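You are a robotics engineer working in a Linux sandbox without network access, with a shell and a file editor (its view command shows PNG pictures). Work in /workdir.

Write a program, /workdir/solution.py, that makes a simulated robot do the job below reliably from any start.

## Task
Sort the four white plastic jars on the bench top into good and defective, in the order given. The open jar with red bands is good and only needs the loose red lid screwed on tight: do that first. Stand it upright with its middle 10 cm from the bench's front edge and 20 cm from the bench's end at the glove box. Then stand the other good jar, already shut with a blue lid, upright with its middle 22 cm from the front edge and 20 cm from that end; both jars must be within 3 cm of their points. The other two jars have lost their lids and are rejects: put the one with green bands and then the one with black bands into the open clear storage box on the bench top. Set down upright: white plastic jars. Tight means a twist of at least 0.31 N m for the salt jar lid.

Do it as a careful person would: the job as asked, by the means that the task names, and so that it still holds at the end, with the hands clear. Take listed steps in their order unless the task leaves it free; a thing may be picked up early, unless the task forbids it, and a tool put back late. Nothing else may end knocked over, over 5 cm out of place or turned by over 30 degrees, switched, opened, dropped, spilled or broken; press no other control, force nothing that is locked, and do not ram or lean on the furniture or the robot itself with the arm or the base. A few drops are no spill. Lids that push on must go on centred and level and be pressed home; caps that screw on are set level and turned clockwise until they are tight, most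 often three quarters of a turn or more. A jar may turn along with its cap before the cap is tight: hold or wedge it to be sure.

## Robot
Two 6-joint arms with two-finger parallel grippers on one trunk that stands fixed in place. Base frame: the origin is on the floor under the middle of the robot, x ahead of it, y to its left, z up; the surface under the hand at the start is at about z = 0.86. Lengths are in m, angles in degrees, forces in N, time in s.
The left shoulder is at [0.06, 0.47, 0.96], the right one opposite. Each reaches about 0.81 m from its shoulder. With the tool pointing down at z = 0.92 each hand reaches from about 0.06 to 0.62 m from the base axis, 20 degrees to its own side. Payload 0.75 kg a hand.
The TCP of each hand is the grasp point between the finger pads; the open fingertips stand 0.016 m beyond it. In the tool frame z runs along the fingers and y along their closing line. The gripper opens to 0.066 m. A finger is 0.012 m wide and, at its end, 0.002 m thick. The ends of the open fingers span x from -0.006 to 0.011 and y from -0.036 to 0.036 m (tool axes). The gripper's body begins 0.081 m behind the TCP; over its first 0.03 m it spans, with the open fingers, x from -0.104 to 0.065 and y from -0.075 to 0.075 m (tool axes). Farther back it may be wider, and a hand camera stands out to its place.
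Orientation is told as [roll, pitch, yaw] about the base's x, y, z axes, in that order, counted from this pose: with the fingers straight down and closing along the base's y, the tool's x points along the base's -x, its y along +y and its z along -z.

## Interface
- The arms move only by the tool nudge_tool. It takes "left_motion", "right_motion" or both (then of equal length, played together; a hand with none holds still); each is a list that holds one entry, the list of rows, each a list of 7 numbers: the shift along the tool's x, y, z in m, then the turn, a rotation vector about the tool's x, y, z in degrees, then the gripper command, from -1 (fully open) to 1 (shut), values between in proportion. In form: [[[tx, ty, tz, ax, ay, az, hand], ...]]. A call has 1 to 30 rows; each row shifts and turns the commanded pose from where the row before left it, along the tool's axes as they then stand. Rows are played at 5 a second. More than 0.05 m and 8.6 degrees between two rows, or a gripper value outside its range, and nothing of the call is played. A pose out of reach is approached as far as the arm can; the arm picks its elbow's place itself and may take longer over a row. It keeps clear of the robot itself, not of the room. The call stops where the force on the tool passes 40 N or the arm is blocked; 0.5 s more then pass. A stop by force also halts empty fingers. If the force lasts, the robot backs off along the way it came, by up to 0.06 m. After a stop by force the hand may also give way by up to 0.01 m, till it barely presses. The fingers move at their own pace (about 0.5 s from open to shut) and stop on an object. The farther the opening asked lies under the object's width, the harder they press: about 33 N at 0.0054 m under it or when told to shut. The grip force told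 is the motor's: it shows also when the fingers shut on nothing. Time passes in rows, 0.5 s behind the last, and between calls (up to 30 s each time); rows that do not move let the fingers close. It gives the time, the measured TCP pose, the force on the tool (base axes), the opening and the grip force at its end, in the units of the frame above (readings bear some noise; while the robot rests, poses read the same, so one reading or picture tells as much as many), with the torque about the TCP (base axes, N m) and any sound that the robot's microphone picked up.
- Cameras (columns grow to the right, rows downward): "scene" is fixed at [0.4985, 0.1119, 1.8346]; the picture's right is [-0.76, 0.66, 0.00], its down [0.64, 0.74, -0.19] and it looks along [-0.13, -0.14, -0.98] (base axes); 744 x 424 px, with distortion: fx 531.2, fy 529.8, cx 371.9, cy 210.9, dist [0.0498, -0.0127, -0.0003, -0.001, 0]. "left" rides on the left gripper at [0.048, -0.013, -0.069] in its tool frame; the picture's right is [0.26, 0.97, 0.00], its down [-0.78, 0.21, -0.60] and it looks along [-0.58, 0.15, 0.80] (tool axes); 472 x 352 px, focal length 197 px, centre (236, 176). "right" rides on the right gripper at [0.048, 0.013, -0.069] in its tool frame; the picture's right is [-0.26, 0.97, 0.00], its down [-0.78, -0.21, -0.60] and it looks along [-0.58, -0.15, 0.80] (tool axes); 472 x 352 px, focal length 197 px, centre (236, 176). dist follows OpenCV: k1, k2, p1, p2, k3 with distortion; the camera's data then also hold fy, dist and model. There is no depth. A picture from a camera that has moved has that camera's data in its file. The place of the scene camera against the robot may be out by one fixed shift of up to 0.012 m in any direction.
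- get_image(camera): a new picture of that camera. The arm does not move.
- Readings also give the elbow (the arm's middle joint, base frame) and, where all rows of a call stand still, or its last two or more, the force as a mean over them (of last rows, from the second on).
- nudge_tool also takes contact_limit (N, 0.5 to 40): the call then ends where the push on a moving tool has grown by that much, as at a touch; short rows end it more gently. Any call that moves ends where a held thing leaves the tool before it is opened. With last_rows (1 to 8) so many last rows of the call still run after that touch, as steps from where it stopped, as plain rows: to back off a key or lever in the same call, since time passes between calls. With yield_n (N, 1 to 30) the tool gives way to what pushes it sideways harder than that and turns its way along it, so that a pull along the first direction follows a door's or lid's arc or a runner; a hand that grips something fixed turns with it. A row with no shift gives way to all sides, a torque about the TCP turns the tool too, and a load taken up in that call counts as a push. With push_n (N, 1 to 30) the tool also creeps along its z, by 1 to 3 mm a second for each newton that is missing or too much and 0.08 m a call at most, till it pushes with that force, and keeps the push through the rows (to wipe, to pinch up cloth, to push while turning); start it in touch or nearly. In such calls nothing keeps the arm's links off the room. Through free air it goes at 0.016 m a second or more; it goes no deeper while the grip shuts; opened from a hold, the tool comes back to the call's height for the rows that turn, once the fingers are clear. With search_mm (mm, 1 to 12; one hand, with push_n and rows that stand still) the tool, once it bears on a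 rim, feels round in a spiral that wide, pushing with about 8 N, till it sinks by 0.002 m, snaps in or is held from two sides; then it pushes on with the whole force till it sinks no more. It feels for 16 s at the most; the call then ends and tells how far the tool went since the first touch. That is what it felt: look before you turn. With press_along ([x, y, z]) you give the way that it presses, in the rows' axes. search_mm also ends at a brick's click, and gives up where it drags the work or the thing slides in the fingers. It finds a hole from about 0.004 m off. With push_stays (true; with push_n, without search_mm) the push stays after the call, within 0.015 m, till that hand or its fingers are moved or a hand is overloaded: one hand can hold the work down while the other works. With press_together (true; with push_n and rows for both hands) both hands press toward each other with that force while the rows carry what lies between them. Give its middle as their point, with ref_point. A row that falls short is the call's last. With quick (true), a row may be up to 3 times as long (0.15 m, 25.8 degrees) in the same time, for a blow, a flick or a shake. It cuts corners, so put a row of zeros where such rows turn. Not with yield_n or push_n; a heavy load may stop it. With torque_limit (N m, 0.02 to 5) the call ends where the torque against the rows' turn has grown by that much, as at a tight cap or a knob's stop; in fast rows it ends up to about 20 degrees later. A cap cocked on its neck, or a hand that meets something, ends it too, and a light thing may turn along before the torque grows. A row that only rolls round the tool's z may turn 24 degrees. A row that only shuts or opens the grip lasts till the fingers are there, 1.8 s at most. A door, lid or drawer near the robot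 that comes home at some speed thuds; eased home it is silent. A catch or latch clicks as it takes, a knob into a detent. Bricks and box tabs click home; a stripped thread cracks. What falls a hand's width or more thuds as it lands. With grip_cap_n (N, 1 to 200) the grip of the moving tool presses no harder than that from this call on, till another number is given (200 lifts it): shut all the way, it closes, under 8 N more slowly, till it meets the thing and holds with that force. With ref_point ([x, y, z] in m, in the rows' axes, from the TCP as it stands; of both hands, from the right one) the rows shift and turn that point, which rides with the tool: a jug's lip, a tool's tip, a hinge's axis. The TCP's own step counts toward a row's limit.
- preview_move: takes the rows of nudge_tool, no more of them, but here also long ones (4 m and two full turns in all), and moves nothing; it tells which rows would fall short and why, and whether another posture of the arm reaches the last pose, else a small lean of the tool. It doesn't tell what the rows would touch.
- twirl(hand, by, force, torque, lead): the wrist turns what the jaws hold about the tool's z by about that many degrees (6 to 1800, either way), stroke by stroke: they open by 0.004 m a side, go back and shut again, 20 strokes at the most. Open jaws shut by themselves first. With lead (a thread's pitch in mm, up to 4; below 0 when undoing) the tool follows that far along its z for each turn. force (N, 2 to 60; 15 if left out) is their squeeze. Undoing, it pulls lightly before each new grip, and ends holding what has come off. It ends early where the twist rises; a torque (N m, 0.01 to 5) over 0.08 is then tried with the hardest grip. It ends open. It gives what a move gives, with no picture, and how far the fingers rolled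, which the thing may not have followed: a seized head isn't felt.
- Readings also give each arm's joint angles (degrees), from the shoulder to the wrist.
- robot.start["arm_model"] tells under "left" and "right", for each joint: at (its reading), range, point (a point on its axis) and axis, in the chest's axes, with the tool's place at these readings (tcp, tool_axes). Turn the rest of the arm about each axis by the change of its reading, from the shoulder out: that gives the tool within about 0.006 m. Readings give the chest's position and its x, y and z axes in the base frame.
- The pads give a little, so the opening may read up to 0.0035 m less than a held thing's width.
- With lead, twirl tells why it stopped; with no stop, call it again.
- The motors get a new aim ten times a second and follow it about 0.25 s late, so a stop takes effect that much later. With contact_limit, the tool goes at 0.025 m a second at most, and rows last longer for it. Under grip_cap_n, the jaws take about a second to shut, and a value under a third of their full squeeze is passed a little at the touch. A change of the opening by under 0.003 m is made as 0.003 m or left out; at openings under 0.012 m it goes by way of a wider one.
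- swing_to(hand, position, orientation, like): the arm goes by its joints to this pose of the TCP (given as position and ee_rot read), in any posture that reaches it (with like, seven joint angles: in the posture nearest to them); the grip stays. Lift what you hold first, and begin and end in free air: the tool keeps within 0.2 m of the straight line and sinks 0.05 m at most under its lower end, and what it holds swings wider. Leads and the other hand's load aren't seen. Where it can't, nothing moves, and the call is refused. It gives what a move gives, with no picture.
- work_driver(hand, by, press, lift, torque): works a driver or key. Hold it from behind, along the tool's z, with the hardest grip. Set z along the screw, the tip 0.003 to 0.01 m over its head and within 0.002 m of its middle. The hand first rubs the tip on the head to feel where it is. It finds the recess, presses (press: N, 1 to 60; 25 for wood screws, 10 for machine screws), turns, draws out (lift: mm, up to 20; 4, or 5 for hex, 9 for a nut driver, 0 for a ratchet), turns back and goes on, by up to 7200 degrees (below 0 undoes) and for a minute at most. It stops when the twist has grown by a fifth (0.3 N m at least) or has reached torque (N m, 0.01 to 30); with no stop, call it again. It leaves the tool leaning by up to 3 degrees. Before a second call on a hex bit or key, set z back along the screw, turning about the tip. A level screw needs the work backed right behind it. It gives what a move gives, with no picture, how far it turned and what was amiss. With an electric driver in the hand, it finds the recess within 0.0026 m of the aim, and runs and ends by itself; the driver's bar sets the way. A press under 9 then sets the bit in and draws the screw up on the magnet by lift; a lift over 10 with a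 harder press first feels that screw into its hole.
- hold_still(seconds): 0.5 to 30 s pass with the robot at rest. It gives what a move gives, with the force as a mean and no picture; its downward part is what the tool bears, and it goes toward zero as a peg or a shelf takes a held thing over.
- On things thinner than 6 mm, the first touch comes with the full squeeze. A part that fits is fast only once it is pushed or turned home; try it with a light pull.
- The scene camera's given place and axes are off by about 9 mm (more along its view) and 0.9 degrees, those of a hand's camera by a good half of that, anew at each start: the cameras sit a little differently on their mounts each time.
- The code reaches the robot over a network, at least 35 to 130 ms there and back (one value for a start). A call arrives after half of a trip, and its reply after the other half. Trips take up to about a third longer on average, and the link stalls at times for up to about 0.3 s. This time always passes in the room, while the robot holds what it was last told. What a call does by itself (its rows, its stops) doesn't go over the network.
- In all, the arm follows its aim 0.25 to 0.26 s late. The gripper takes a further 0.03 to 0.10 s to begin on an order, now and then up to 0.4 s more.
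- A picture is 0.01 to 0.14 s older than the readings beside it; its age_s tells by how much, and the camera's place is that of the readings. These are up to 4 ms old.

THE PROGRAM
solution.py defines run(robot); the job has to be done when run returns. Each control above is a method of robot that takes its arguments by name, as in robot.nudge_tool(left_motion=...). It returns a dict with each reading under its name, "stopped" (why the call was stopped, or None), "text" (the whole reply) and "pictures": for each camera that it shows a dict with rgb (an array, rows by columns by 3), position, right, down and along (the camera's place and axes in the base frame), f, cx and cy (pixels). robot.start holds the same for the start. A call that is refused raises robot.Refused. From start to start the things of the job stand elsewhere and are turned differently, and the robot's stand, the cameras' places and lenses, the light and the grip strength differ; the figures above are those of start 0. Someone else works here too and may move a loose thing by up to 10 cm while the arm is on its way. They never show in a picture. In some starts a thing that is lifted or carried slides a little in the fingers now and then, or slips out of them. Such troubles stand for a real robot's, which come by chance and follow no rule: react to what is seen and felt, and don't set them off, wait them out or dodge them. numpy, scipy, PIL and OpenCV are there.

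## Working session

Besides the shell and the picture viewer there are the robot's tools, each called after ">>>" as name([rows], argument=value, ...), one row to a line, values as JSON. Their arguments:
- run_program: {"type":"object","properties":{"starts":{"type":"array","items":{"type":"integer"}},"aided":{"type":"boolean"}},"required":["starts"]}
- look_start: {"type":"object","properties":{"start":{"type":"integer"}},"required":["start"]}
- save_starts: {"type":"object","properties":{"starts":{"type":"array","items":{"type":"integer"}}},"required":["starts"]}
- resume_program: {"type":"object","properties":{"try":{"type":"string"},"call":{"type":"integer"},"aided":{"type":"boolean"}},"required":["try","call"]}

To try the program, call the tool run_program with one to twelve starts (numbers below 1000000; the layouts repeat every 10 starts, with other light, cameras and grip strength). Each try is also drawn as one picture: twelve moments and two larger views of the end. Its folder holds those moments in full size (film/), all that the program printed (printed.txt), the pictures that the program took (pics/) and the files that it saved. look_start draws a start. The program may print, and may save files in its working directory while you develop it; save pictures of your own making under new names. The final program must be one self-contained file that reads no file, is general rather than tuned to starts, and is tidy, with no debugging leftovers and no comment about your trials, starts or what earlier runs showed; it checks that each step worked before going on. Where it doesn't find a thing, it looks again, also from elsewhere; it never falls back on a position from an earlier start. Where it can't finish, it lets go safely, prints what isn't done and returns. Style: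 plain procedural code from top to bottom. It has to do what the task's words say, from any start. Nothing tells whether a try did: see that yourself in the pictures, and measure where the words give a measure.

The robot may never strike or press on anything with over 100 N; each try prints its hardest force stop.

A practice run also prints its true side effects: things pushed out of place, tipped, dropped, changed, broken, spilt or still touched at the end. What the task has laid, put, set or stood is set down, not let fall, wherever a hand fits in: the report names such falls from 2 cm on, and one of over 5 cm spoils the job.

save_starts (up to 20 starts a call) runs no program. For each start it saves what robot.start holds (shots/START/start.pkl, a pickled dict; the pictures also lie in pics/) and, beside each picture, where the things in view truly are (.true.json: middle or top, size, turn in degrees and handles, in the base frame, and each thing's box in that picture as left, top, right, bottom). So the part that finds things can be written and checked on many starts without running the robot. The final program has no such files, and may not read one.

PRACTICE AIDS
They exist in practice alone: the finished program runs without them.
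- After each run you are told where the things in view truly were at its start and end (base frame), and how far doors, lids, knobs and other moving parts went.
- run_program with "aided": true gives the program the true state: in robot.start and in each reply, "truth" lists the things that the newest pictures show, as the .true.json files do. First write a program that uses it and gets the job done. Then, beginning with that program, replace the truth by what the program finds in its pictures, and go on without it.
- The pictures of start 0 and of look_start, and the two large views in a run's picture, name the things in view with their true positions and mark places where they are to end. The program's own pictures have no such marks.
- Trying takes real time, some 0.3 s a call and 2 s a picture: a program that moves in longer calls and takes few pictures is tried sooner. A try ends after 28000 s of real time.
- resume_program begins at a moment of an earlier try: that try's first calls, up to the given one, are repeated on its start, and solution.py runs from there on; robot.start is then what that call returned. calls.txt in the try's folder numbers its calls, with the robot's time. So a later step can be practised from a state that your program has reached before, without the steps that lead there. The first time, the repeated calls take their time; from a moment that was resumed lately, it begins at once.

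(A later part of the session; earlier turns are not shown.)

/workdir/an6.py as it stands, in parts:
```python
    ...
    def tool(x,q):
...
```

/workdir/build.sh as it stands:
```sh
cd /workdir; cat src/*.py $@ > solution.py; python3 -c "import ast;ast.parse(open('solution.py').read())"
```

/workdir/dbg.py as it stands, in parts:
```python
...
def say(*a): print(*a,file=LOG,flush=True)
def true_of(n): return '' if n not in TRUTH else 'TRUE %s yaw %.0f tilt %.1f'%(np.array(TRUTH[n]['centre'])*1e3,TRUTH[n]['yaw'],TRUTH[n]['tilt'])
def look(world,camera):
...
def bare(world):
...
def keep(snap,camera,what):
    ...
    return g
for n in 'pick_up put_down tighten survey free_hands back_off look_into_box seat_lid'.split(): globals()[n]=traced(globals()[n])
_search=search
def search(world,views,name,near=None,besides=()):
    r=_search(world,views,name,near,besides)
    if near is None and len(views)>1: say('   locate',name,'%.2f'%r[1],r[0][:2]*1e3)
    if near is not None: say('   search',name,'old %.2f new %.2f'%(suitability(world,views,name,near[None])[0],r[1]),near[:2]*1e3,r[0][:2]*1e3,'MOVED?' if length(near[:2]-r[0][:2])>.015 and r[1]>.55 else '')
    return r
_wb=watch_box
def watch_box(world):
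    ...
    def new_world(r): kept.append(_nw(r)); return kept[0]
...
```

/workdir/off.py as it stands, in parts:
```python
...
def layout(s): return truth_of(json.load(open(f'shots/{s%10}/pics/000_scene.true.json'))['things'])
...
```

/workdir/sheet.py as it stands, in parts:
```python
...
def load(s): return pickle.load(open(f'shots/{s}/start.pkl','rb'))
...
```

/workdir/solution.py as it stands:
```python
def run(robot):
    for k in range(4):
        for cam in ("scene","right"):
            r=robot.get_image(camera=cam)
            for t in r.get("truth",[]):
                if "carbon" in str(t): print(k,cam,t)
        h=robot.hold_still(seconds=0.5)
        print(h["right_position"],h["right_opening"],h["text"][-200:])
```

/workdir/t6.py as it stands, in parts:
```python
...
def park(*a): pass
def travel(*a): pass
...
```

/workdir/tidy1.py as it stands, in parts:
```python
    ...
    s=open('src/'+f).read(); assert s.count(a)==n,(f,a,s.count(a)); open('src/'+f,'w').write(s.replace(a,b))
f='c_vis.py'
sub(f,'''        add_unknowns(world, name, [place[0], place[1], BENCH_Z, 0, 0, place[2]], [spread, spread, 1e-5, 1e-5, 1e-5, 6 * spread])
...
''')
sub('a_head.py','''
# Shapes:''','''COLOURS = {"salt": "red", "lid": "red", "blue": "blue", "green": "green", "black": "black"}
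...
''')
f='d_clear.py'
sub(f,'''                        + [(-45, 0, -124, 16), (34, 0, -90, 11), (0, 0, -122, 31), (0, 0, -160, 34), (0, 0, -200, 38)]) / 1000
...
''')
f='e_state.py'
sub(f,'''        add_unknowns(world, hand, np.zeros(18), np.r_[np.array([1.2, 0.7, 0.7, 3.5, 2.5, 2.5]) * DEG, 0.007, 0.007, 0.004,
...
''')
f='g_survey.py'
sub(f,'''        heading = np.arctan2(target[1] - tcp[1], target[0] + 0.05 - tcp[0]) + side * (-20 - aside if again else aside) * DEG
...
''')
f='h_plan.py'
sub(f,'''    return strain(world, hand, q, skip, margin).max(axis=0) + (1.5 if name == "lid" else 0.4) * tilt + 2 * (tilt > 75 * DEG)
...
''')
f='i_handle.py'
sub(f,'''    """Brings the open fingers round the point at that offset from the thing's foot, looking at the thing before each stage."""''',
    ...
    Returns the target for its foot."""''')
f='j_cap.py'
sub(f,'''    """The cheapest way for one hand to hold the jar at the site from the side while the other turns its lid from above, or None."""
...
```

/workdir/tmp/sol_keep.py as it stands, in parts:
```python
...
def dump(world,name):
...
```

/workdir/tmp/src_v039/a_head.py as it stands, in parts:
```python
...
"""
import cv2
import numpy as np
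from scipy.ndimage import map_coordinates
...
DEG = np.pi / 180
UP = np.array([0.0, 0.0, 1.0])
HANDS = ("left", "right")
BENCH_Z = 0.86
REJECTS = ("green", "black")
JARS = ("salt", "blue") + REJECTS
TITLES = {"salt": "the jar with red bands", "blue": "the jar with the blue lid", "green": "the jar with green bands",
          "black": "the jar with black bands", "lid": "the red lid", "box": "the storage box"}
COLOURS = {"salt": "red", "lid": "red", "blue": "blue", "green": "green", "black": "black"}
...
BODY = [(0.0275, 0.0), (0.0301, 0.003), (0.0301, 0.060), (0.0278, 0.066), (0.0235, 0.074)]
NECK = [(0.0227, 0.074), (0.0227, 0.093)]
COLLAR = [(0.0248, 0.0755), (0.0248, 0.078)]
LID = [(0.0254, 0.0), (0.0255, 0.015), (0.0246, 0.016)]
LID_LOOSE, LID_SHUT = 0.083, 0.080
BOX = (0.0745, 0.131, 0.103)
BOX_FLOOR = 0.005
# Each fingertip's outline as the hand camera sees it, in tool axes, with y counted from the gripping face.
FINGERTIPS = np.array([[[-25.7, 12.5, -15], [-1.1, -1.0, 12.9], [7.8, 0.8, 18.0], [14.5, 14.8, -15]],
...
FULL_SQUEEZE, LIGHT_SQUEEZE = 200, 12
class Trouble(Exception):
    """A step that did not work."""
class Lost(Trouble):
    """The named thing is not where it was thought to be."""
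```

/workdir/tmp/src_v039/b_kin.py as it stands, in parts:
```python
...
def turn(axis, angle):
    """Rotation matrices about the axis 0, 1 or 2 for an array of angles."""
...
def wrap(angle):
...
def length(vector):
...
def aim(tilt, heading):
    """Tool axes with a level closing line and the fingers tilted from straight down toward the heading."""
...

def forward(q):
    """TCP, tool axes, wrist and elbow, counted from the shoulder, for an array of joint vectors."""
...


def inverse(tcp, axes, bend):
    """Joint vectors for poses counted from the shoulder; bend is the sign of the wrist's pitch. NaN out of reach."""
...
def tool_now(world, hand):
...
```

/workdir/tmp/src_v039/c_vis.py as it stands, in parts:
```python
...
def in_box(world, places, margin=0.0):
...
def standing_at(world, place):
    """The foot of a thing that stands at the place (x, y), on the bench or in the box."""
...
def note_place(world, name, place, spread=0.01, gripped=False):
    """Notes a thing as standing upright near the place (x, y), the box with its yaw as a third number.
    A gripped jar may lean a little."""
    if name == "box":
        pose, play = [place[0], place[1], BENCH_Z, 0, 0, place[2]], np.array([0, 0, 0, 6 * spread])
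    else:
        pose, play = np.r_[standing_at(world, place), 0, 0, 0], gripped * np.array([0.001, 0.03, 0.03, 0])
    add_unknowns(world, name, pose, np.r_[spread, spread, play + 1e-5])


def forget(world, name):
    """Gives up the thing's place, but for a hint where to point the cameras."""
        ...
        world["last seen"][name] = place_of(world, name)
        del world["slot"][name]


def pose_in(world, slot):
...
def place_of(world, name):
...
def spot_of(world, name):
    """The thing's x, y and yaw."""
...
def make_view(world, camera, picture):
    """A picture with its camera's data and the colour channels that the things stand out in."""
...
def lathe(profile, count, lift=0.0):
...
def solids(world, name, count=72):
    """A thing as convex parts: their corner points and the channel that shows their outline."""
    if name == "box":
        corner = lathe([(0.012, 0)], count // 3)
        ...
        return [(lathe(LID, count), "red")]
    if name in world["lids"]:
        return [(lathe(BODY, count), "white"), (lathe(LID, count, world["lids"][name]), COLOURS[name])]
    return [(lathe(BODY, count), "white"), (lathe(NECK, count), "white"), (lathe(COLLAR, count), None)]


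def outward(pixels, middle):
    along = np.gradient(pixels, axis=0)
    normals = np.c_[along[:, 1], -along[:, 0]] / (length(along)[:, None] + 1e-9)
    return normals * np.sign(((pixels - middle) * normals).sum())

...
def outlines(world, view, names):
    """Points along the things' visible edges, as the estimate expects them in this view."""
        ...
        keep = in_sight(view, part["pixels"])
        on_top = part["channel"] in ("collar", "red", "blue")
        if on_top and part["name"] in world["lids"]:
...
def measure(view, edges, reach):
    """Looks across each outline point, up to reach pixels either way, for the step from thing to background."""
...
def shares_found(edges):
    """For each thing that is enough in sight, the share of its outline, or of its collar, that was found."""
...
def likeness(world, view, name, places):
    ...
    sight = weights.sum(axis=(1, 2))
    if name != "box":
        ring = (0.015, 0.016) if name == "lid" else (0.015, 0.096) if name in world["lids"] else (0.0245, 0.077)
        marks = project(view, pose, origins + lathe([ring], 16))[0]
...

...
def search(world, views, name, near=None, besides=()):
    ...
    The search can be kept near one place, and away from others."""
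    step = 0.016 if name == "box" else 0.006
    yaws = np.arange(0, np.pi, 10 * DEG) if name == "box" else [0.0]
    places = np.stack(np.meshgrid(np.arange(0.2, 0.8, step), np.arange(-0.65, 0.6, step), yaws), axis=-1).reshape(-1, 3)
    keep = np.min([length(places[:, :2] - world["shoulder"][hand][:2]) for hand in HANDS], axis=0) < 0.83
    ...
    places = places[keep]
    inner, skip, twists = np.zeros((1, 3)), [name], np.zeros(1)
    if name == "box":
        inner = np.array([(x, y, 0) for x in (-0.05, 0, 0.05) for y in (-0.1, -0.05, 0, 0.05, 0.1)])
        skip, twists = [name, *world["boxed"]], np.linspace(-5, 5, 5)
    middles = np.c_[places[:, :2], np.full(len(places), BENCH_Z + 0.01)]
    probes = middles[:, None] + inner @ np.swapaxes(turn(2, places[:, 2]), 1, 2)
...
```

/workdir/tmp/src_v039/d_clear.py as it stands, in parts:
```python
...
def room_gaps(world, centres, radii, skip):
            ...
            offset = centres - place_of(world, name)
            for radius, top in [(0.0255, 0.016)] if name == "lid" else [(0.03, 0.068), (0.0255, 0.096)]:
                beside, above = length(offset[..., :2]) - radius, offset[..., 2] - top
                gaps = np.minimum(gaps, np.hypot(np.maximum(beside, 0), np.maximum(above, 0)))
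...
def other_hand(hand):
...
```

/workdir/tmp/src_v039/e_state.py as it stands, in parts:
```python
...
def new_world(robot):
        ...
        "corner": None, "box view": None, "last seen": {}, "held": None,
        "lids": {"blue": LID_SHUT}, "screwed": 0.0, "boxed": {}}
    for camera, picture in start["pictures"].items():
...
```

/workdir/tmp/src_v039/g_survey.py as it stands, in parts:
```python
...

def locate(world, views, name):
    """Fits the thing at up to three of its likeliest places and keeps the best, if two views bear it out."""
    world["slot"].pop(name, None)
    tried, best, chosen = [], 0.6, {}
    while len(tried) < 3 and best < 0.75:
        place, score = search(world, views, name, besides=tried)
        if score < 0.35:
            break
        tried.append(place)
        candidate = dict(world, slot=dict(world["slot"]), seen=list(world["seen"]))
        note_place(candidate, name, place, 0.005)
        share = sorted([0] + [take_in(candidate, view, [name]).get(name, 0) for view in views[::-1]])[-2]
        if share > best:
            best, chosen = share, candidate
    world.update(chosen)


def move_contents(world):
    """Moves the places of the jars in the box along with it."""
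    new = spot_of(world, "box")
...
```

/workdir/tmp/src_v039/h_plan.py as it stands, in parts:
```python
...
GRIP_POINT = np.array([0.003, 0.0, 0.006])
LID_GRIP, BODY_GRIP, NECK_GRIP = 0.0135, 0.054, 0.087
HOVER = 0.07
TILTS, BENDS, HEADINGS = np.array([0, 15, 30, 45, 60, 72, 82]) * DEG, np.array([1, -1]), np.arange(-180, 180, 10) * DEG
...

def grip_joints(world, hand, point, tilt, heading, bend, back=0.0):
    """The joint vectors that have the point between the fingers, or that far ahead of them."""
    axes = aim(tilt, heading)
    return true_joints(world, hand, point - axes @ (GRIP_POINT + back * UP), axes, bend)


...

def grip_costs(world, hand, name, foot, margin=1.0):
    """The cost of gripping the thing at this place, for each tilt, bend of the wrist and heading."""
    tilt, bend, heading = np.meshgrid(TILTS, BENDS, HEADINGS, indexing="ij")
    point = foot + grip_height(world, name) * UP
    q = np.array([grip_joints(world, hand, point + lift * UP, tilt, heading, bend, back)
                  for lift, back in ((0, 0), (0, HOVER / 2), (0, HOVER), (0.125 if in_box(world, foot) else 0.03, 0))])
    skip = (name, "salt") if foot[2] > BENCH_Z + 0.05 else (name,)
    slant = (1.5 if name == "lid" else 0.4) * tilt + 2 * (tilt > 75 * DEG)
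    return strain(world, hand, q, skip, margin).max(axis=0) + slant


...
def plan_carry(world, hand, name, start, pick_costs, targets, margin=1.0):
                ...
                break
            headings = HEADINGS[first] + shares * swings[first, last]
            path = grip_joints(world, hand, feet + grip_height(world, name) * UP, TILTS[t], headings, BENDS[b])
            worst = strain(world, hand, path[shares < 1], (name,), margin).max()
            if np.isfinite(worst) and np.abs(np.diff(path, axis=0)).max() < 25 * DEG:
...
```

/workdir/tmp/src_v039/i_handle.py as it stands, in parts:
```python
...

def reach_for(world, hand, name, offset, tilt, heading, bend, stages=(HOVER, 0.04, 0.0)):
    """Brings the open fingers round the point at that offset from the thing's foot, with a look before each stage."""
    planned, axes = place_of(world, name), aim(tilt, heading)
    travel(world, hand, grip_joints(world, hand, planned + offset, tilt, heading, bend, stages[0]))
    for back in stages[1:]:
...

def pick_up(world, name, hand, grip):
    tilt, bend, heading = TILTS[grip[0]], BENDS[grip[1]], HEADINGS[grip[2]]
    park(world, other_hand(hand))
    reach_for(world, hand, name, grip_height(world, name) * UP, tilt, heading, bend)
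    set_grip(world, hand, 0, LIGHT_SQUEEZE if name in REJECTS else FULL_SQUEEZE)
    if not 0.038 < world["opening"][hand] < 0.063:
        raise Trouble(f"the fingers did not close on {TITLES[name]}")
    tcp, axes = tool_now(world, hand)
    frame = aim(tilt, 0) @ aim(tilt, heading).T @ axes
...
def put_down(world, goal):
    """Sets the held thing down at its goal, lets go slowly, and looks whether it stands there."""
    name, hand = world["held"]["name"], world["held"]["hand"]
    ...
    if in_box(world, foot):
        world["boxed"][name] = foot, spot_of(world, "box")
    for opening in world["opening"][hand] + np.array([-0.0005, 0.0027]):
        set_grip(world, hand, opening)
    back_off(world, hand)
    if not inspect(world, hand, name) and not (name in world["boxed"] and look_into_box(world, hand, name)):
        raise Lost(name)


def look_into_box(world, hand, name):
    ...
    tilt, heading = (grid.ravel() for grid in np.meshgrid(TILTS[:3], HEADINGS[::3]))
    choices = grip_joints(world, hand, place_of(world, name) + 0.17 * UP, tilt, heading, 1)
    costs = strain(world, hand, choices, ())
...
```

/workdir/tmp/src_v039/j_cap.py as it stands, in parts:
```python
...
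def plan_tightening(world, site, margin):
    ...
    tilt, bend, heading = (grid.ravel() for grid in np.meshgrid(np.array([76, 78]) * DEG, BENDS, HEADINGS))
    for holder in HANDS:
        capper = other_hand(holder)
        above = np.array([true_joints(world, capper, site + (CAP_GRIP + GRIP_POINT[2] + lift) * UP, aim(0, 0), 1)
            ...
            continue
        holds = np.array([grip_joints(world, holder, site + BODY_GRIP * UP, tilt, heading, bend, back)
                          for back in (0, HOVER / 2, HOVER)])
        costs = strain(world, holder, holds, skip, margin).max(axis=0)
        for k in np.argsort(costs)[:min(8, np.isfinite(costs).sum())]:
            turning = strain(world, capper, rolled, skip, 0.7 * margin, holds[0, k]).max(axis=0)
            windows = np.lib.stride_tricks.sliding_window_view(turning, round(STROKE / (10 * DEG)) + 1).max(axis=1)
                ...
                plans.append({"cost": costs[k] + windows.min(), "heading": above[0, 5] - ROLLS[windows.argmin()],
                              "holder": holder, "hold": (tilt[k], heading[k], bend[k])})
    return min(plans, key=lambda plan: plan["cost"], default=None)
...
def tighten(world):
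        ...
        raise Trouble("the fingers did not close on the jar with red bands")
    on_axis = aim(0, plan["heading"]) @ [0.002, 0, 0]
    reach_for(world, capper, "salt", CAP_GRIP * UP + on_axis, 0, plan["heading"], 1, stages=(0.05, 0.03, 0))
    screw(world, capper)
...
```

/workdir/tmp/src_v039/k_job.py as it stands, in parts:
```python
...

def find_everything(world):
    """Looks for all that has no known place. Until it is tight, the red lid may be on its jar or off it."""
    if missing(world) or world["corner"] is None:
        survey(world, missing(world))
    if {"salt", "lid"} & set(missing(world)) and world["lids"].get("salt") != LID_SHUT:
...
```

View /workdir/tmp/a.png

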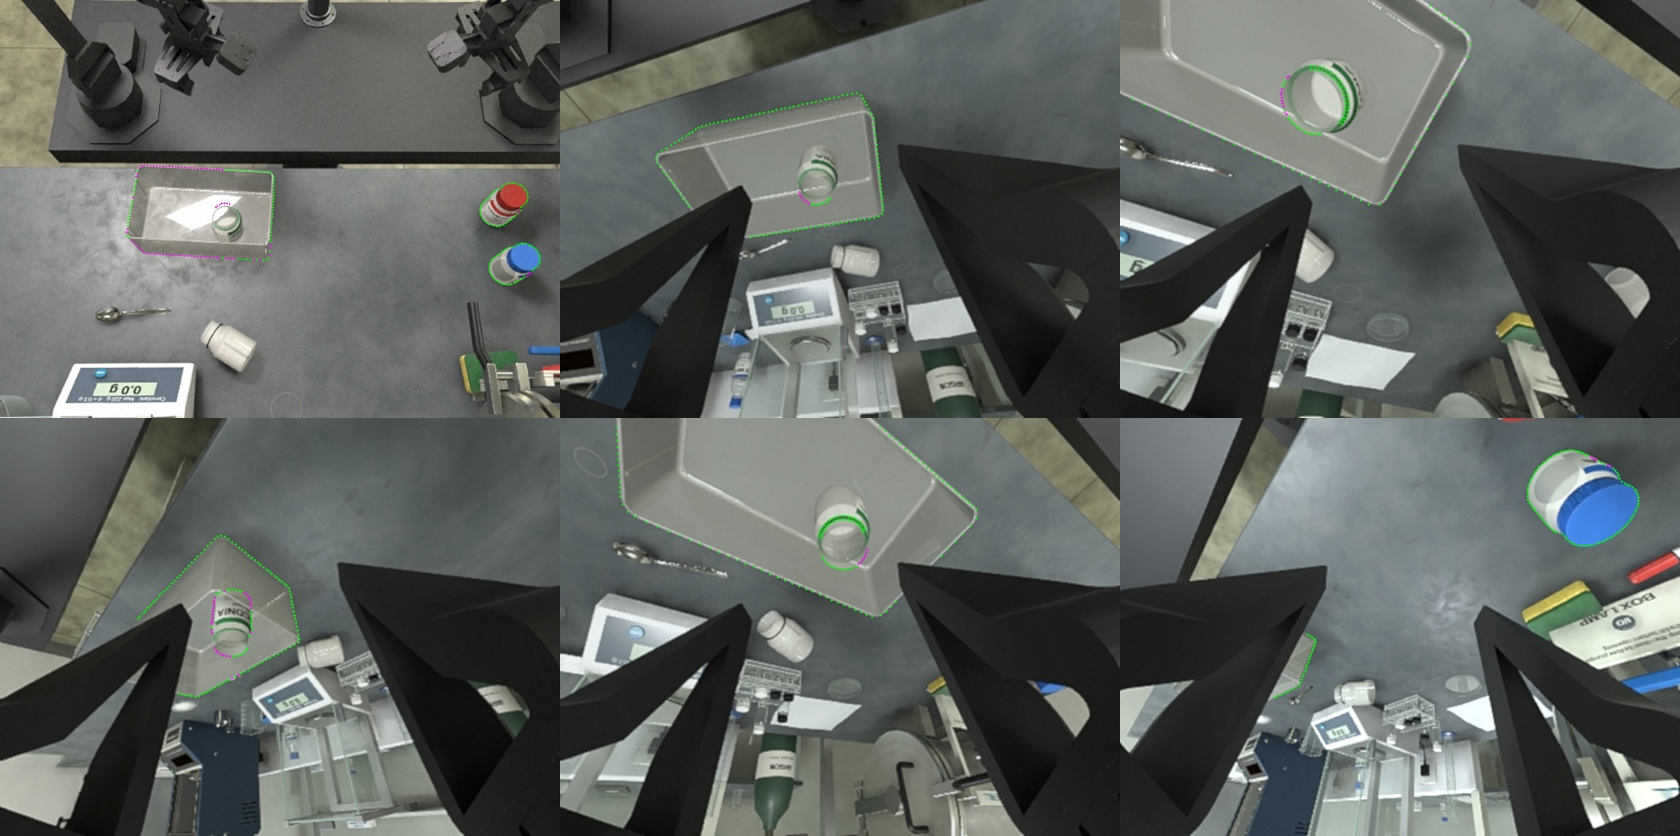

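```bash
cd /workdir; python3 - <<'EOF'
import re
def sub(f,a,b,n=1):
    s=open('src/'+f).read(); assert s.count(a)==n,(f,a,s.count(a)); open('src/'+f,'w').write(s.replace(a,b))
# head
sub('a_head.py','''LID_LOOSE, LID_SHUT = 0.083, 0.080
''','''LID_LOOSE, LID_SHUT = 0.083, 0.080
JAR_RADIUS = 0.03
LID_GRIP, BODY_GRIP, NECK_GRIP = 0.0135, 0.054, 0.087
''')
sub('h_plan.py','LID_GRIP, BODY_GRIP, NECK_GRIP = 0.0135, 0.054, 0.087\n','')
sub('a_head.py','import cv2\n','from itertools import product\n\nimport cv2\n')
sub('b_kin.py','''def forward(q):''','''def leaning(pitch, yaw):
    """A jar's axes when its mouth leans by the pitch toward the yaw."""
    return turn(2, yaw) @ turn(1, pitch)


def forward(q):''')
# estimate
sub('c_vis.py','''    """Notes a thing as standing upright near the place (x, y), the box with its yaw as a third number.
    A gripped jar may lean a little."""
    if name == "box":
        pose, play = [place[0], place[1], BENCH_Z, 0, 0, place[2]], np.array([0, 0, 0, 6 * spread])
    else:
        pose, play = np.r_[standing_at(world, place), 0, 0, 0], gripped * np.array([0.001, 0.03, 0.03, 0])
''','''    """Notes a thing as resting near the place (x, y), the box or a lying jar with its yaw as a third number.
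    A gripped jar may lean a little."""
    foot = np.r_[place[:2], BENCH_Z] if name == "box" else standing_at(world, place)
    if name == "box" or name in world["lying"]:
        pose, play = np.r_[foot, 0, 0, place[2]], np.array([0, 0, 0, 6 * spread])
    else:
        pose, play = np.r_[foot, 0, 0, 0], gripped * np.array([0.001, 0.03, 0.03, 0])
''')
sub('c_vis.py','''        del world["slot"][name]
''','''        del world["slot"][name]
    world["lying"].discard(name)
''')
sub('c_vis.py','''    """A thing as convex parts: their corner points and the channel that shows their outline."""''',
'''    """A thing as convex parts: their corner points and the channel that shows their outline.
    A lying jar has its mouth toward x, and the place where its body is gripped over the origin."""''')
sub('c_vis.py','''    if name in world["lids"]:
        return [(lathe(BODY, count), "white"), (lathe(LID, count, world["lids"][name]), COLOURS[name])]
    return [(lathe(BODY, count), "white"), (lathe(NECK, count), "white"), (lathe(COLLAR, count), None)]
''','''    if name in world["lids"]:
        parts = [(lathe(BODY, count), "white"), (lathe(LID, count, world["lids"][name]), COLOURS[name])]
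    else:
        parts = [(lathe(BODY, count), "white"), (lathe(NECK, count), "white"), (lathe(COLLAR, count), None)]
    if name in world["lying"]:
        return [((points - BODY_GRIP * UP) @ leaning(LYING, 0).T + JAR_RADIUS * UP, channel)
                for points, channel in parts[:2]]
    return parts
''')
sub('a_head.py','JAR_RADIUS = 0.03\n','JAR_RADIUS = 0.03\nUPRIGHT, LYING = 0.0, 90 * DEG\n')
sub('c_vis.py','''on_top = part["channel"] in ("collar", "red", "blue")''','''on_top = part["channel"] in ("collar", "red", "blue") and part["name"] not in world["lying"]''')
sub('c_vis.py','''    if name != "box":
        ring =''','''    if name != "box" and name not in world["lying"]:
        ring =''')
sub('c_vis.py','''    step = 0.016 if name == "box" else 0.006
    yaws = np.arange(0, np.pi, 10 * DEG) if name == "box" else [0.0]
''','''    step, yaws, twists = 0.006, np.zeros(1), np.zeros(1)
    if name == "box":
        step, yaws, twists = 0.016, np.arange(0, 180, 10) * DEG, np.linspace(-5, 5, 5)
    elif name in world["lying"]:
        step, yaws, twists = 0.009, np.arange(0, 360, 20) * DEG, np.linspace(-20, 20, 5)
''')
sub('c_vis.py','''    inner, skip, twists = np.zeros((1, 3)), [name], np.zeros(1)
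''','''    inner, skip = np.zeros((1, 3)), [name]
''')
sub('c_vis.py','''        skip, twists = [name, *world["boxed"]], np.linspace(-5, 5, 5)
''','''        skip = [name, *world["boxed"]]
''')
sub('d_clear.py','''            for radius, top in [(0.0255, 0.016)] if name == "lid" else [(0.03, 0.068), (0.0255, 0.096)]:
''','''            drums = [(0.0255, 0.016)] if name == "lid" else [(JAR_RADIUS, 0.068), (0.0255, 0.096)]
            for radius, top in [(JAR_SWEEP, 2 * JAR_RADIUS)] if name in world["lying"] else drums:
''')
sub('a_head.py','JAR_RADIUS = 0.03\n','JAR_RADIUS, JAR_SWEEP = 0.03, 0.062\n')
sub('e_state.py','''"screwed": 0.0, "boxed": {}}''','''"screwed": 0.0, "boxed": {}, "lying": set()}''')
sub('g_survey.py','''def locate(world, views, name):
    """Fits the thing at up to three of its likeliest places and keeps the best, if two views bear it out."""
    world["slot"].pop(name, None)
    tried, best, chosen = [], 0.6, {}
    while len(tried) < 3 and best < 0.75:
        place, score = search(world, views, name, besides=tried)
        if score < 0.35:
            break
        tried.append(place)
        candidate = dict(world, slot=dict(world["slot"]), seen=list(world["seen"]))
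        note_place(candidate, name, place, 0.005)
        share = sorted([0] + [take_in(candidate, view, [name]).get(name, 0) for view in views[::-1]])[-2]
        if share > best:
            best, chosen = share, candidate
    world.update(chosen)
''','''def locate(world, views, name):
    """Fits the thing at up to three of its likeliest places and keeps the best, if two views bear it out.
    A jar that has been lost is also tried as lying on its side."""
    world["slot"].pop(name, None)
    best, chosen = 0.6, {}
    for toppled in [set(), {name}][:1 + (name in JARS and name in world["last seen"])]:
        tried = []
        while len(tried) < 3 and best < 0.75:
            candidate = dict(world, slot=dict(world["slot"]), seen=list(world["seen"]), lying=world["lying"] | toppled)
            place, score = search(candidate, views, name, besides=tried)
            if score < 0.35:
                break
            tried.append(place)
            note_place(candidate, name, place, 0.005)
            share = sorted([0] + [take_in(candidate, view, [name]).get(name, 0) for view in views[::-1]])[-2]
            if share > best:
                best, chosen = share, candidate
    world.update(chosen)
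''')
# grip_joints takes axes
sub('h_plan.py','''def grip_joints(world, hand, point, tilt, heading, bend, back=0.0):
    """The joint vectors that have the point between the fingers, or that far ahead of them."""
    axes = aim(tilt, heading)
''','''def grip_joints(world, hand, point, axes, bend, back=0.0):
    """The joint vectors that have the point between the fingers, or that far ahead of them."""
''')
sub('h_plan.py','''def grip_costs(world''','''def reach_costs(world, hand, point, axes, bend, skip, margin):
    """The worst strain on the way in to a grip at the point, for an array of tool axes."""
    q = np.array([grip_joints(world, hand, point, axes, bend, back) for back in (0, HOVER / 2, HOVER)])
    return strain(world, hand, q, skip, margin).max(axis=0)


def grip_costs(world''')
sub('h_plan.py','''    point = foot + grip_height(world, name) * UP
    q = np.array([grip_joints(world, hand, point + lift * UP, tilt, heading, bend, back)
                  for lift, back in ((0, 0), (0, HOVER / 2), (0, HOVER), (0.125 if in_box(world, foot) else 0.03, 0))])
    skip = (name, "salt") if foot[2] > BENCH_Z + 0.05 else (name,)
    slant = (1.5 if name == "lid" else 0.4) * tilt + 2 * (tilt > 75 * DEG)
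    return strain(world, hand, q, skip, margin).max(axis=0) + slant
''','''    point, axes = foot + grip_height(world, name) * UP, aim(tilt, heading)
    lifted = grip_joints(world, hand, point + (0.125 if in_box(world, foot) else 0.03) * UP, axes, bend)
    skip = (name, "salt") if foot[2] > BENCH_Z + 0.05 else (name,)
    slant = (1.5 if name == "lid" else 0.4) * tilt + 2 * (tilt > 75 * DEG)
    return slant + np.maximum(reach_costs(world, hand, point, axes, bend, skip, margin),
                              strain(world, hand, lifted, skip, margin))
''')
sub('h_plan.py','''            headings = HEADINGS[first] + shares * swings[first, last]
            path = grip_joints(world, hand, feet + grip_height(world, name) * UP, TILTS[t], headings, BENDS[b])
''','''            axes = aim(TILTS[t], HEADINGS[first] + shares * swings[first, last])
            path = grip_joints(world, hand, feet + grip_height(world, name) * UP, axes, BENDS[b])
''')
sub('i_handle.py','''def reach_for(world, hand, name, offset, tilt, heading, bend, stages=(HOVER, 0.04, 0.0)):''','''def reach_for(world, hand, name, offset, axes, bend, stages=(HOVER, 0.04, 0.0)):''')
sub('i_handle.py','''    planned, axes = place_of(world, name), aim(tilt, heading)
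    travel(world, hand, grip_joints(world, hand, planned + offset, tilt, heading, bend, stages[0]))''','''    planned = place_of(world, name)
    travel(world, hand, grip_joints(world, hand, planned + offset, axes, bend, stages[0]))''')
sub('i_handle.py','''def pick_up(world, name, hand, grip):
    tilt, bend, heading = TILTS[grip[0]], BENDS[grip[1]], HEADINGS[grip[2]]
    park(world, other_hand(hand))
    reach_for(world, hand, name, grip_height(world, name) * UP, tilt, heading, bend)
    set_grip(world, hand, 0, LIGHT_SQUEEZE if name in REJECTS else FULL_SQUEEZE)
    if not 0.038 < world["opening"][hand] < 0.063:
        raise Trouble(f"the fingers did not close on {TITLES[name]}")
    tcp, axes''','''def close_on(world, hand, name):
    set_grip(world, hand, 0, LIGHT_SQUEEZE if name in REJECTS else FULL_SQUEEZE)
    if not 0.038 < world["opening"][hand] < 0.063:
        raise Trouble(f"the fingers did not close on {TITLES[name]}")


def let_go(world, hand, name):
    """Opens the hand slowly, draws it back, and looks whether the thing rests where it was put."""
    for opening in world["opening"][hand] + np.array([-0.0005, 0.0027]):
        set_grip(world, hand, opening)
    back_off(world, hand)
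    if not inspect(world, hand, name) and not (name in world["boxed"] and look_into_box(world, hand, name)):
        raise Lost(name)


def pick_up(world, name, hand, grip):
    tilt, bend, heading = TILTS[grip[0]], BENDS[grip[1]], HEADINGS[grip[2]]
    park(world, other_hand(hand))
    reach_for(world, hand, name, grip_height(world, name) * UP, aim(tilt, heading), bend)
    close_on(world, hand, name)
    tcp, axes''')
sub('i_handle.py','''    """Sets the held thing down at its goal, lets go slowly, and looks whether it stands there."""''','''    """Sets the held thing down at its goal and lets go."""''')
sub('i_handle.py','''        world["boxed"][name] = foot, spot_of(world, "box")
    for opening in world["opening"][hand] + np.array([-0.0005, 0.0027]):
        set_grip(world, hand, opening)
    back_off(world, hand)
    if not inspect(world, hand, name) and not (name in world["boxed"] and look_into_box(world, hand, name)):
        raise Lost(name)
''','''        world["boxed"][name] = foot, spot_of(world, "box")
    let_go(world, hand, name)
''')
sub('i_handle.py','''place_of(world, name) + 0.17 * UP, tilt, heading, 1)''','''place_of(world, name) + 0.17 * UP, aim(tilt, heading), 1)''')
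sub('j_cap.py','''        holds = np.array([grip_joints(world, holder, site + BODY_GRIP * UP, tilt, heading, bend, back)
                          for back in (0, HOVER / 2, HOVER)])
        costs = strain(world, holder, holds, skip, margin).max(axis=0)
''','''        holds = grip_joints(world, holder, site + BODY_GRIP * UP, axes, bend)
        costs = reach_costs(world, holder, site + BODY_GRIP * UP, axes, bend, skip, margin)
''')
sub('j_cap.py','holds[0, k])','holds[k])')
sub('j_cap.py','''    for holder in HANDS:
''','''    axes = aim(tilt, heading)
    for holder in HANDS:
''')
sub('j_cap.py','"hold": (tilt[k], heading[k], bend[k])','"hold": (axes[k], bend[k])')
sub('j_cap.py','''    on_axis = aim(0, plan["heading"]) @ [0.002, 0, 0]
    reach_for(world, capper, "salt", CAP_GRIP * UP + on_axis, 0, plan["heading"], 1, stages=(0.05, 0.03, 0))''','''    axes = aim(0, plan["heading"])
    reach_for(world, capper, "salt", CAP_GRIP * UP + axes @ [0.002, 0, 0], axes, 1, stages=(0.05, 0.03, 0))''')
sub('k_job.py','''            find_everything(world)
            step(''','''            find_everything(world)
            for name in sorted(world["lying"]):
                stand_up(world, name)
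            step(''')
open('src/j_right.py','w').write('''# ---------------------------------------------------------------- standing a toppled jar up

# Tool axes, in the jar's own, for gripping its body as it lies. Those from the mouth's side also let it be stood up.
LYING_GRIPS = np.array([aim(tilt * DEG, spin * DEG) @ turn(2, flip) for tilt, spin, flip
                        in product((35, 48, 60, 74, 90, 105, 120, 135), (-24, -12, 0, 12, 24), (0, np.pi))])
FROM_MOUTH = LYING_GRIPS[:, 2, 2] < -0.1
GRIP_SLANT = 2 * np.abs(LYING_GRIPS[:, 1, 2]) + LYING_GRIPS[:, 2, 2] ** 2


def lying_costs(world, hand, name, place, yaws, bend, margin):
    """The cost of each grip on the jar if it lies at the place, for each of the yaws."""
    axes = leaning(LYING, np.array(yaws)[:, None]) @ LYING_GRIPS
    return reach_costs(world, hand, place + JAR_RADIUS * UP, axes, bend, (name,), margin) + GRIP_SLANT


def turning_way(world, name, plan, margin):
    """The joint vectors that lift the lying jar, turn it over its new place and lower it nearly all the way, or None."""
    start, yaw = place_of(world, name) + JAR_RADIUS * UP, spot_of(world, name)[2]
    shares = np.r_[np.zeros(8), np.linspace(0, 1, 45), np.ones(8)]
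    axes = leaning(LYING + shares * (plan["pitch"] - LYING), yaw + shares * wrap(plan["yaw"] - yaw)) @ plan["grip"]
    for height in BENCH_Z + JAR_SWEEP + np.array([0.025, BOX[2] + 0.012]):
        high = np.linspace(np.r_[start[:2], height], np.r_[plan["end"][:2], height], 45)
        points = np.r_[np.linspace(start, high[0], 8), high, np.linspace(high[-1], plan["end"] + 0.014 * UP, 8)]
        path = grip_joints(world, plan["hand"], points, axes, plan["bend"])
        clear = np.isfinite(strain(world, plan["hand"], path, (name,), margin)).all()
        if clear and room_gaps(world, high, JAR_SWEEP, (name,)).min() > 0 and np.ptp(path[[0, 1]]) < 9:
            if np.abs(np.diff(path, axis=0)).max() < 15 * DEG:
                return path
    return None


def plan_righting(world, name):
    """A way to stand the lying jar on a free spot, or else to lay it there so that a hand then gets at its mouth."""
    place, yaw = place_of(world, name), spot_of(world, name)[2]
    spots = free_spots(world, name, place, 0.055)
    spots = spots[::len(spots) // 10 + 1]
    for margin, pitch in product((1.0, 0.75, 0.55), (UPRIGHT, LYING)):
        plans = []
        for hand, bend in product(HANDS, BENDS):
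            picks = lying_costs(world, hand, name, place, [yaw], bend, margin)[0]
            picks[~FROM_MOUTH & (pitch == UPRIGHT)] = np.inf
            best = np.argsort(picks)[:min(8, np.isfinite(picks).sum())]
            for spot in spots if len(best) else ():
                end = spot + (BODY_GRIP if pitch == UPRIGHT else JAR_RADIUS) * UP
                axes = leaning(pitch, HEADINGS[:, None]) @ LYING_GRIPS[best]
                costs = picks[best] + reach_costs(world, hand, end, axes, bend, (name,), margin)
                if pitch == LYING:
                    costs += lying_costs(world, hand, name, spot, HEADINGS, 1, 1.0)[:, FROM_MOUTH].min(axis=1)[:, None]
                costs += 0.3 * np.abs(wrap(HEADINGS - yaw))[:, None] + 2 * length(spot - place)
                plans += [{"cost": costs[y, k], "hand": hand, "bend": bend, "grip": LYING_GRIPS[best[k]], "end": end,
                           "pitch": pitch, "yaw": HEADINGS[y]} for y, k in np.argwhere(np.isfinite(costs))]
        for plan in sorted(plans, key=lambda plan: plan["cost"])[:150]:
            if turning_way(world, name, plan, margin) is not None:
                return plan
    raise Trouble(f"no hand gets at {TITLES[name]} where it lies")


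def turn_over(world, name, plan):
    """Grips the lying jar, and sets it down again as planned."""
    hand = plan["hand"]
    park(world, other_hand(hand))
    axes = leaning(LYING, spot_of(world, name)[2]) @ plan["grip"]
    reach_for(world, hand, name, JAR_RADIUS * UP, axes, plan["bend"], stages=(HOVER, 0.045, 0))
    path = turning_way(world, name, plan, 0.3)
    if path is None:
        raise Trouble(f"no way to turn {TITLES[name]}")
    close_on(world, hand, name)
    if follow(world, hand, path[1:]):
        if world["opening"][hand] > 0.038:
            tcp, axes = tool_now(world, hand)
            slide(world, hand, np.r_[tcp[:2], BENCH_Z + JAR_RADIUS], axes, contact_limit=15)
        raise Lost(name)
    axes = leaning(plan["pitch"], plan["yaw"]) @ plan["grip"]
    for lift, tries in ((0.006, 3), (-0.002, 0)):
        move_to(world, hand, plan["end"] + lift * UP - axes @ GRIP_POINT, axes, 0.002, tries)
    if plan["pitch"] == UPRIGHT:
        world["lying"].remove(name)
    note_place(world, name, np.r_[plan["end"][:2], plan["yaw"]])
    let_go(world, hand, name)


def stand_up(world, name):
    print(f"{TITLES[name].capitalize()} has toppled.")
    for _ in range(3):
        turn_over(world, name, plan_righting(world, name))
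        if name not in world["lying"]:
            return
    raise Trouble(f"no way to stand {TITLES[name]} up")


'''.replace(' and np.ptp(path[[0, 1]]) < 9',''))
EOF
cat t6.py | head -40; cat > t21.py <<'EOF'
exec(open('off.py').read())
w=pickle.load(open('runs/039_start518/end.pkl','rb')); w['lying']=set()
def pic(n):
    d='runs/039_start518/pics/'+n; p=json.load(open(d+'.json')); p['rgb']=cv2.imread(d+'.png')[:,:,::-1]; p['position']=np.array(p['position']); return p
names='404_scene 408_left 411_left 415_left 419_left 423_left 430_right 433_right 437_right 441_right'.split()
views=[]
for n in names:
    c=n.split('_')[1]; p=pic(n)
    if c!='scene':
        # guess
        place,axes=w['mount'][c]; tool=Rotation.from_matrix(np.c_[p["right"],p["down"],p["along"]]).as_matrix()@axes.T
        w['q'][c]=inverse(p['position']-tool@place-w['shoulder'][c],tool,1)
    views.append(make_view(w,c,p))
    if c!='scene': w['q'][c]=home(c)
t=time.time(); _s=search
def search(*a,**k):
    r=_s(*a,**k); print('search',a[0]['lying'],r[0]*[1e3,1e3,1/DEG],'%.2f'%r[1],'%.1fs'%(time.time()-t)); return r
locate(w,views,'black'); print(w['lying'],spot_of(w,'black')*[1e3,1e3,1/DEG],time.time()-t)
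print([round(shares_found(measure(v,outlines(w,v,['black']),2)).get('black',0),2) for v in views])
t=time.time(); p=plan_righting(w,'black'); print({k:(v if k not in('pitch','yaw') else v/DEG) for k,v in p.items()},time.time()-t)
pickle.dump(w,open('tmp/w518.pkl','wb'))
EOF
python3 t21.py
```

```text
exec(open('off.py').read())
L=sorted(glob.glob('runs/00[78]_start*/log.pkl'),key=lambda f:int(f.split('start')[1].split('/')[0]))
if len(sys.argv)>1: L=[f for f in L if f.split('start')[1].split('/')[0] in sys.argv[1:]]
def park(*a): pass
def travel(*a): pass
for f in L:
    s=int(f.split('start')[1].split('/')[0]); st,log=pickle.load(open(f,'rb')); w=new_world(types.SimpleNamespace(start=st)); T=layout(s); t0=time.time()
    todo=list(log)
    def viewpoints(w,h,*a): return [0 for c,r,p in log if c==h]
    def look(w,cam):
        c,r,p=todo.pop(0); assert c==cam; note_readings(w,r); return make_view(w,c,p)
    survey(w,JARS+('lid','box')); note_readings(w,log[-1][1])
    for h in HANDS: start_afresh(w,h)
    e=np.array([(place_of(w,n)[:2]-T[n][:2])*1e3 for n in things(w)]); m=e[:5].mean(0)
    print(s,'goal',(to_base(w,[.1,-.2])-CORNER[s%10]-np.array([.1,-.2]))*1e3-m,'err',m,(e-m).ravel(),'yaw %.1f'%(wrap(2*(spot_of(w,'box')[2]-T['box'][2]))/2/DEG),'%.1fs'%(time.time()-t0))
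    w.pop('robot'); pickle.dump(w,open(f'tmp/w{s}.pkl','wb'))
search set() [ 615.5 -179.5    0.0] 0.62 2.1s
search set() [ 724.0 -182.0    0.0] 0.49 5.8s
search set() [ 593.5 -208.5    0.0] 0.49 9.2s
search {'black'} [ 591.5 -196.2  236.6] 0.96 25.2s
{'black'} [ 592.9 -198.8  238.6] 26.706319570541382
[np.float64(0.89), 0, np.float64(0.96), 0, np.float64(0.88), 0, np.float64(1.0), np.float64(1.0), np.float64(0.9), np.float64(0.98)]
{'cost': np.float64(4.000292757140743), 'hand': 'right', 'bend': np.int64(-1), 'grip': array([[-0.3, -0.4,  0.9],
       [-0.1,  0.9,  0.4],
       [-1.0,  0.0, -0.3]]), 'end': array([ 0.3,  0.1,  0.9]), 'pitch': 0.0, 'yaw': np.float64(10.0)} 0.3062553405761719
```

```bash
cd /workdir; cat > t22.py <<'EOF'
exec(open('off.py').read())
import copy,collections
rng=np.random.default_rng(int(sys.argv[1])); C=collections.Counter(); fails=[]
for s in range(510,518):
    w0=pickle.load(open(f'runs/039_start{s}/end.pkl','rb')); w0['lying']=set(); T=layout(s)
    for h in HANDS: w0['q'][h]=home(h)
    for i in range(8):
        w=copy.deepcopy(w0); name=('green','black')[i%2]; w['boxed'].pop(name,None)
        if name=='green': w['boxed'].pop('black'); note_place(w,'black',T['black'][:2])
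        while True:
            p=T[name][:2]+rng.uniform(.05,.15)*turn(2,rng.uniform(0,7))[:2,0]; q=np.r_[p,BENCH_Z+.03]
            if room_gaps(w,q[None],.05,(name,))[0]>0 and from_corner(w,p)[0]>.04 and not in_box(w,q): break
        yaw=rng.uniform(-np.pi,np.pi); w['lying'].add(name); note_place(w,name,np.r_[p,yaw]); t=time.time(); out=[]
        d=min(length(p-w['shoulder'][h][:2]) for h in HANDS)
        try:
            for k in range(3):
                pl=plan_righting(w,name); out.append('%s%s c%.1f'%(pl['hand'][0],'U' if pl['pitch']==0 else 'L',pl['cost']))
                if pl['pitch']==0: break
                note_place(w,name,np.r_[pl['end'][:2],pl['yaw']])
            else: out.append('FAIL3')
        except Trouble: out.append('FAIL')
        C[len(out),'FAIL' in out[-1]]+=1
        if 'FAIL' in out[-1] or len(sys.argv)>2: print(s,name,p*1e3,'yaw %.0f d %.2f'%(yaw/DEG,d),out,'%.1fs'%(time.time()-t))
print(C)
EOF
python3 t22.py 0
```

```text
510 green [ 641.5 -160.2] yaw 16 d 0.66 ['FAIL'] 3.5s
510 green [633.1 -17.6] yaw 61 d 0.73 ['FAIL'] 2.9s
512 green [664.2 -92.1] yaw -59 d 0.71 ['FAIL'] 0.0s
513 green [ 662.8   14.5] yaw -175 d 0.76 ['FAIL'] 0.0s
513 green [475.1 -98.2] yaw -21 d 0.56 ['FAIL'] 1.3s
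515 green [ 520.5 -160.5] yaw 125 d 0.55 ['FAIL'] 11.3s
516 green [ 807.8 -144.8] yaw -43 d 0.82 ['FAIL'] 0.0s
516 green [ 748.6 -146.8] yaw -66 d 0.76 ['FAIL'] 0.0s
516 green [ 623.5 -235.7] yaw 8 d 0.61 ['FAIL'] 4.7s
517 green [ 607.9  158.8] yaw 28 d 0.63 ['FAIL'] 32.4s
517 green [631.6 -43.9] yaw -116 d 0.71 ['FAIL'] 0.0s
Counter({(1, False): 34, (2, False): 18, (1, True): 11, (3, False): 1})
```

```bash
cd /workdir; cat > t23.py <<'EOF'
exec(open('off.py').read())
for s,p,yaw in ((513,(475.1,-98.2),-21),(515,(520.5,-160.5),125),(517,(607.9,158.8),28),(516,(623.5,-235.7),8),(510,(641.5,-160.2),16),(510,(633.1,-17.6),61)):
    w=pickle.load(open(f'runs/039_start{s}/end.pkl','rb')); w['lying']={'green'}; T=layout(s); w['boxed']={}; note_place(w,'black',T['black'][:2])
    for h in HANDS: w['q'][h]=home(h)
    note_place(w,'green',np.r_[np.array(p)/1e3,yaw*DEG]); place=place_of(w,'green')
    print(s,'black',T['black'][:2]*1e3,'box',spot_of(w,'box')*[1e3,1e3,57.3],'corner',w['corner']*1e3)
    spots=free_spots(w,'green',place,.055); print('  spots',len(spots),[tuple((x[:2]*100).round().astype(int).tolist()) for x in spots[::len(spots)//10+1]])
    for m in (1,.55):
        for h,b in product(HANDS,BENDS):
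            c=lying_costs(w,h,'green',place,[yaw*DEG],b,m)[0]
            if np.isfinite(c).any(): print('  ',m,h,b,np.isfinite(c).sum(),np.isfinite(c[FROM_MOUTH]).sum(),'%.1f'%c.min())
    for h in HANDS: print('  next',h,[int(np.isfinite(lying_costs(w,h,'green',x,HEADINGS,1,1.0)[:,FROM_MOUTH]).any(axis=1).sum()) for x in spots[::len(spots)//10+1]])
EOF
python3 t23.py
```

```text
513 black [382.0 -84.0] box [ 394.0 -296.6  109.1] corner [282.4 500.0  -8.7]
  spots 83 [(50, -8), (44, 2), (50, 6), (44, 8), (44, 10), (38, 10), (38, 12), (46, 16), (46, 18), (36, 18)]
   0.55 right 1 2 0 2.5
  next left [7, 23, 24, 29, 30, 33, 35, 31, 30, 36]
  next right [15, 17, 13, 16, 14, 19, 15, 8, 0, 10]
515 black [399.0 -92.0] box [ 385.1 -308.0  156.8] corner [ 230.1  452.0    8.7]
  spots 61 [(45, 1), (41, 5), (31, -1), (33, 3), (31, 3), (41, 11), (43, 13), (35, 11), (31, 11)]
   0.55 right 1 3 3 2.5
   0.55 right -1 3 3 2.6
  next left [24, 29, 29, 31, 32, 32, 29, 36, 36]
  next right [17, 19, 27, 25, 26, 15, 12, 20, 22]
517 black [ 441.0   22.0] box [ 428.4 -163.0   78.9] corner [236.7 542.0  -8.7]
  spots 64 [(45, 16), (43, 14), (41, 22), (37, 18), (35, 14), (33, 14), (31, 16), (31, 8), (31, 4), (29, 2)]
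   1 left 1 9 0 0.8
   1 left -1 8 0 1.0
   0.55 left 1 10 0 0.8
   0.55 left -1 9 0 1.0
  next left [32, 30, 36, 36, 36, 36, 36, 36, 33, 32]
  next right [0, 2, 0, 9, 14, 14, 13, 24, 22, 21]
516 black [ 490.0 -224.0] box [ 496.2 -418.6  127.1] corner [375.9 446.0  -8.7]
  spots 118 [(59, -16), (57, -8), (47, -9), (51, -4), (43, -7), (53, 2), (59, 6), (43, 3), (49, 8), (47, 11)]
   1 right 1 1 0 2.9
   0.55 right 1 1 0 2.9
  next left [0, 5, 12, 14, 16, 18, 15, 26, 26, 27]
  next right [14, 18, 24, 21, 29, 13, 0, 22, 11, 10]
510 black [427.0 -72.0] box [ 452.0 -306.0   -4.5] corner [283.9 446.0  -8.7]
  spots 50 [(50, 2), (50, 8), (44, 6), (50, 12), (44, 10), (42, 10), (36, 7), (40, 12), (34, 11)]
   0.55 right 1 1 0 3.5
   0.55 right -1 1 0 3.8
  next left [22, 24, 28, 23, 28, 31, 32, 34, 36]
  next right [3, 7, 16, 5, 11, 13, 23, 13, 19]
510 black [427.0 -72.0] box [ 452.0 -306.0   -4.5] corner [283.9 446.0  -8.7]
  spots 50 [(50, 2), (50, 10), (46, 8), (42, 4), (40, 4), (38, 5), (36, 5), (34, 3), (34, 11)]
   0.55 right 1 1 0 3.3
  next left [22, 24, 28, 27, 29, 30, 30, 30, 36]
  next right [3, 5, 12, 15, 17, 20, 23, 24, 19]
```

```bash
cd /workdir; python3 - <<'EOF'
def sub(f,a,b,n=1):
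    s=open('src/'+f).read(); assert s.count(a)==n,(f,a,s.count(a)); open('src/'+f,'w').write(s.replace(a,b))
sub('j_right.py','''    for margin, pitch in product(''','''    onward = np.min([[lying_costs(world, hand, name, spot, HEADINGS, 1, 1.0)[:, FROM_MOUTH] for spot in spots]
                     for hand in HANDS], axis=(0, -1))
    for margin, pitch in product(''')
sub('j_right.py','''            for spot in spots if len(best) else ():
''','''            for spot, next_costs in zip(spots, onward) if len(best) else ():
''')
sub('j_right.py','''                if pitch == LYING:
                    costs += lying_costs(world, hand, name, spot, HEADINGS, 1, 1.0)[:, FROM_MOUTH].min(axis=1)[:, None]
                costs += 0.3 * np.abs(wrap(HEADINGS - yaw))[:, None] + 2 * length(spot - place)
''','''                costs += 0.3 * np.abs(wrap(HEADINGS - yaw))[:, None] + 2 * length(spot - place)
                if pitch == LYING:
                    costs += next_costs[:, None]
''')
sub('j_right.py','''    spots = spots[::len(spots) // 10 + 1]
''','''    if not len(spots):
        raise Trouble(f"there is no room to stand {TITLES[name]} up")
    spots = spots[::len(spots) // 10 + 1]
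''')
s=open('dbg.py').read()
s=s.replace("look_into_box seat_lid'","look_into_box seat_lid stand_up turn_over'").replace("say('   locate',name,","say('   locate',name,world['lying'],")
s=s.replace("_wb=watch_box","""_pr=plan_righting
def plan_righting(world,name):
    say('   lying at',spot_of(world,name)*[1e3,1e3,1/DEG])
    try: p=_pr(world,name)
    except Trouble: keep(bare(world),None,'plan'); raise
    say('   righting',p['hand'],p['bend'],'cost %.1f pitch %.0f yaw %.0f'%(p['cost'],p['pitch']/DEG,p['yaw']/DEG),p['end']*1e3,'grip z',p['grip'][:,2]*100); return p
_wb=watch_box""")
open('dbg.py','w').write(s)
EOF
cat > inj2.py <<'EOF'
# ---- dev only: topple jars on purpose to practise standing them up
def knock(world,name,rng):
    place=place_of(world,name)
    for i in range(300):
        hand=HANDS[rng.integers(2)]; way=turn(2,rng.uniform(0,7))[:,0]; land=place+.075*way
        if room_gaps(world,land[None]+.03*UP,.05,(name,))[0]<0.005 or from_corner(world,land)[0]<.1: continue
        axes=aim(rng.uniform(0,50)*DEG,np.arctan2(*(place-world['shoulder'][hand])[1::-1]))
        if way@axes[:,2]<-.1: continue
        pts=place+.088*UP+np.linspace(-.07,.035,10)[:,None]*way; pts=np.r_[[pts[0]+.05*UP],pts]
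        q=grip_joints(world,hand,pts,axes,1)
        if not np.isfinite(strain(world,hand,q,(name,))).all() or clearance(world,hand,q[:1])[0]<.02: continue
        travel(world,hand,q[0]); set_grip(world,hand,0); follow(world,hand,q[1:]); tcp,ax=tool_now(world,hand); slide(world,hand,tcp+.05*UP,ax)
        set_grip(world,hand,FULL_OPENING); call(world,'hold_still',seconds=3); park(world,hand); forget(world,name); look(world,'scene'); say('KNOCKED',name,true_of(name)); return
    say('KNOCKED nothing',name)
def _run(robot):
    world=new_world(robot); rng=np.random.default_rng(int(robot.start['left_force'][0]*1e3+robot.start['right_force'][1]*1e2+1e6)); find_everything(world)
    for name,step,*a in (('blue',stand,'blue',.22),('green',reject,'green'),('black',reject,'black')):
        knock(world,name,rng); ok=persist(world,step,*a); say('RESULT',name,ok); print('RESULT',name,ok); free_hands(world)
        if not ok: return
EOF
bash build.sh dbg.py inj2.py
```

```text
(no output)
```

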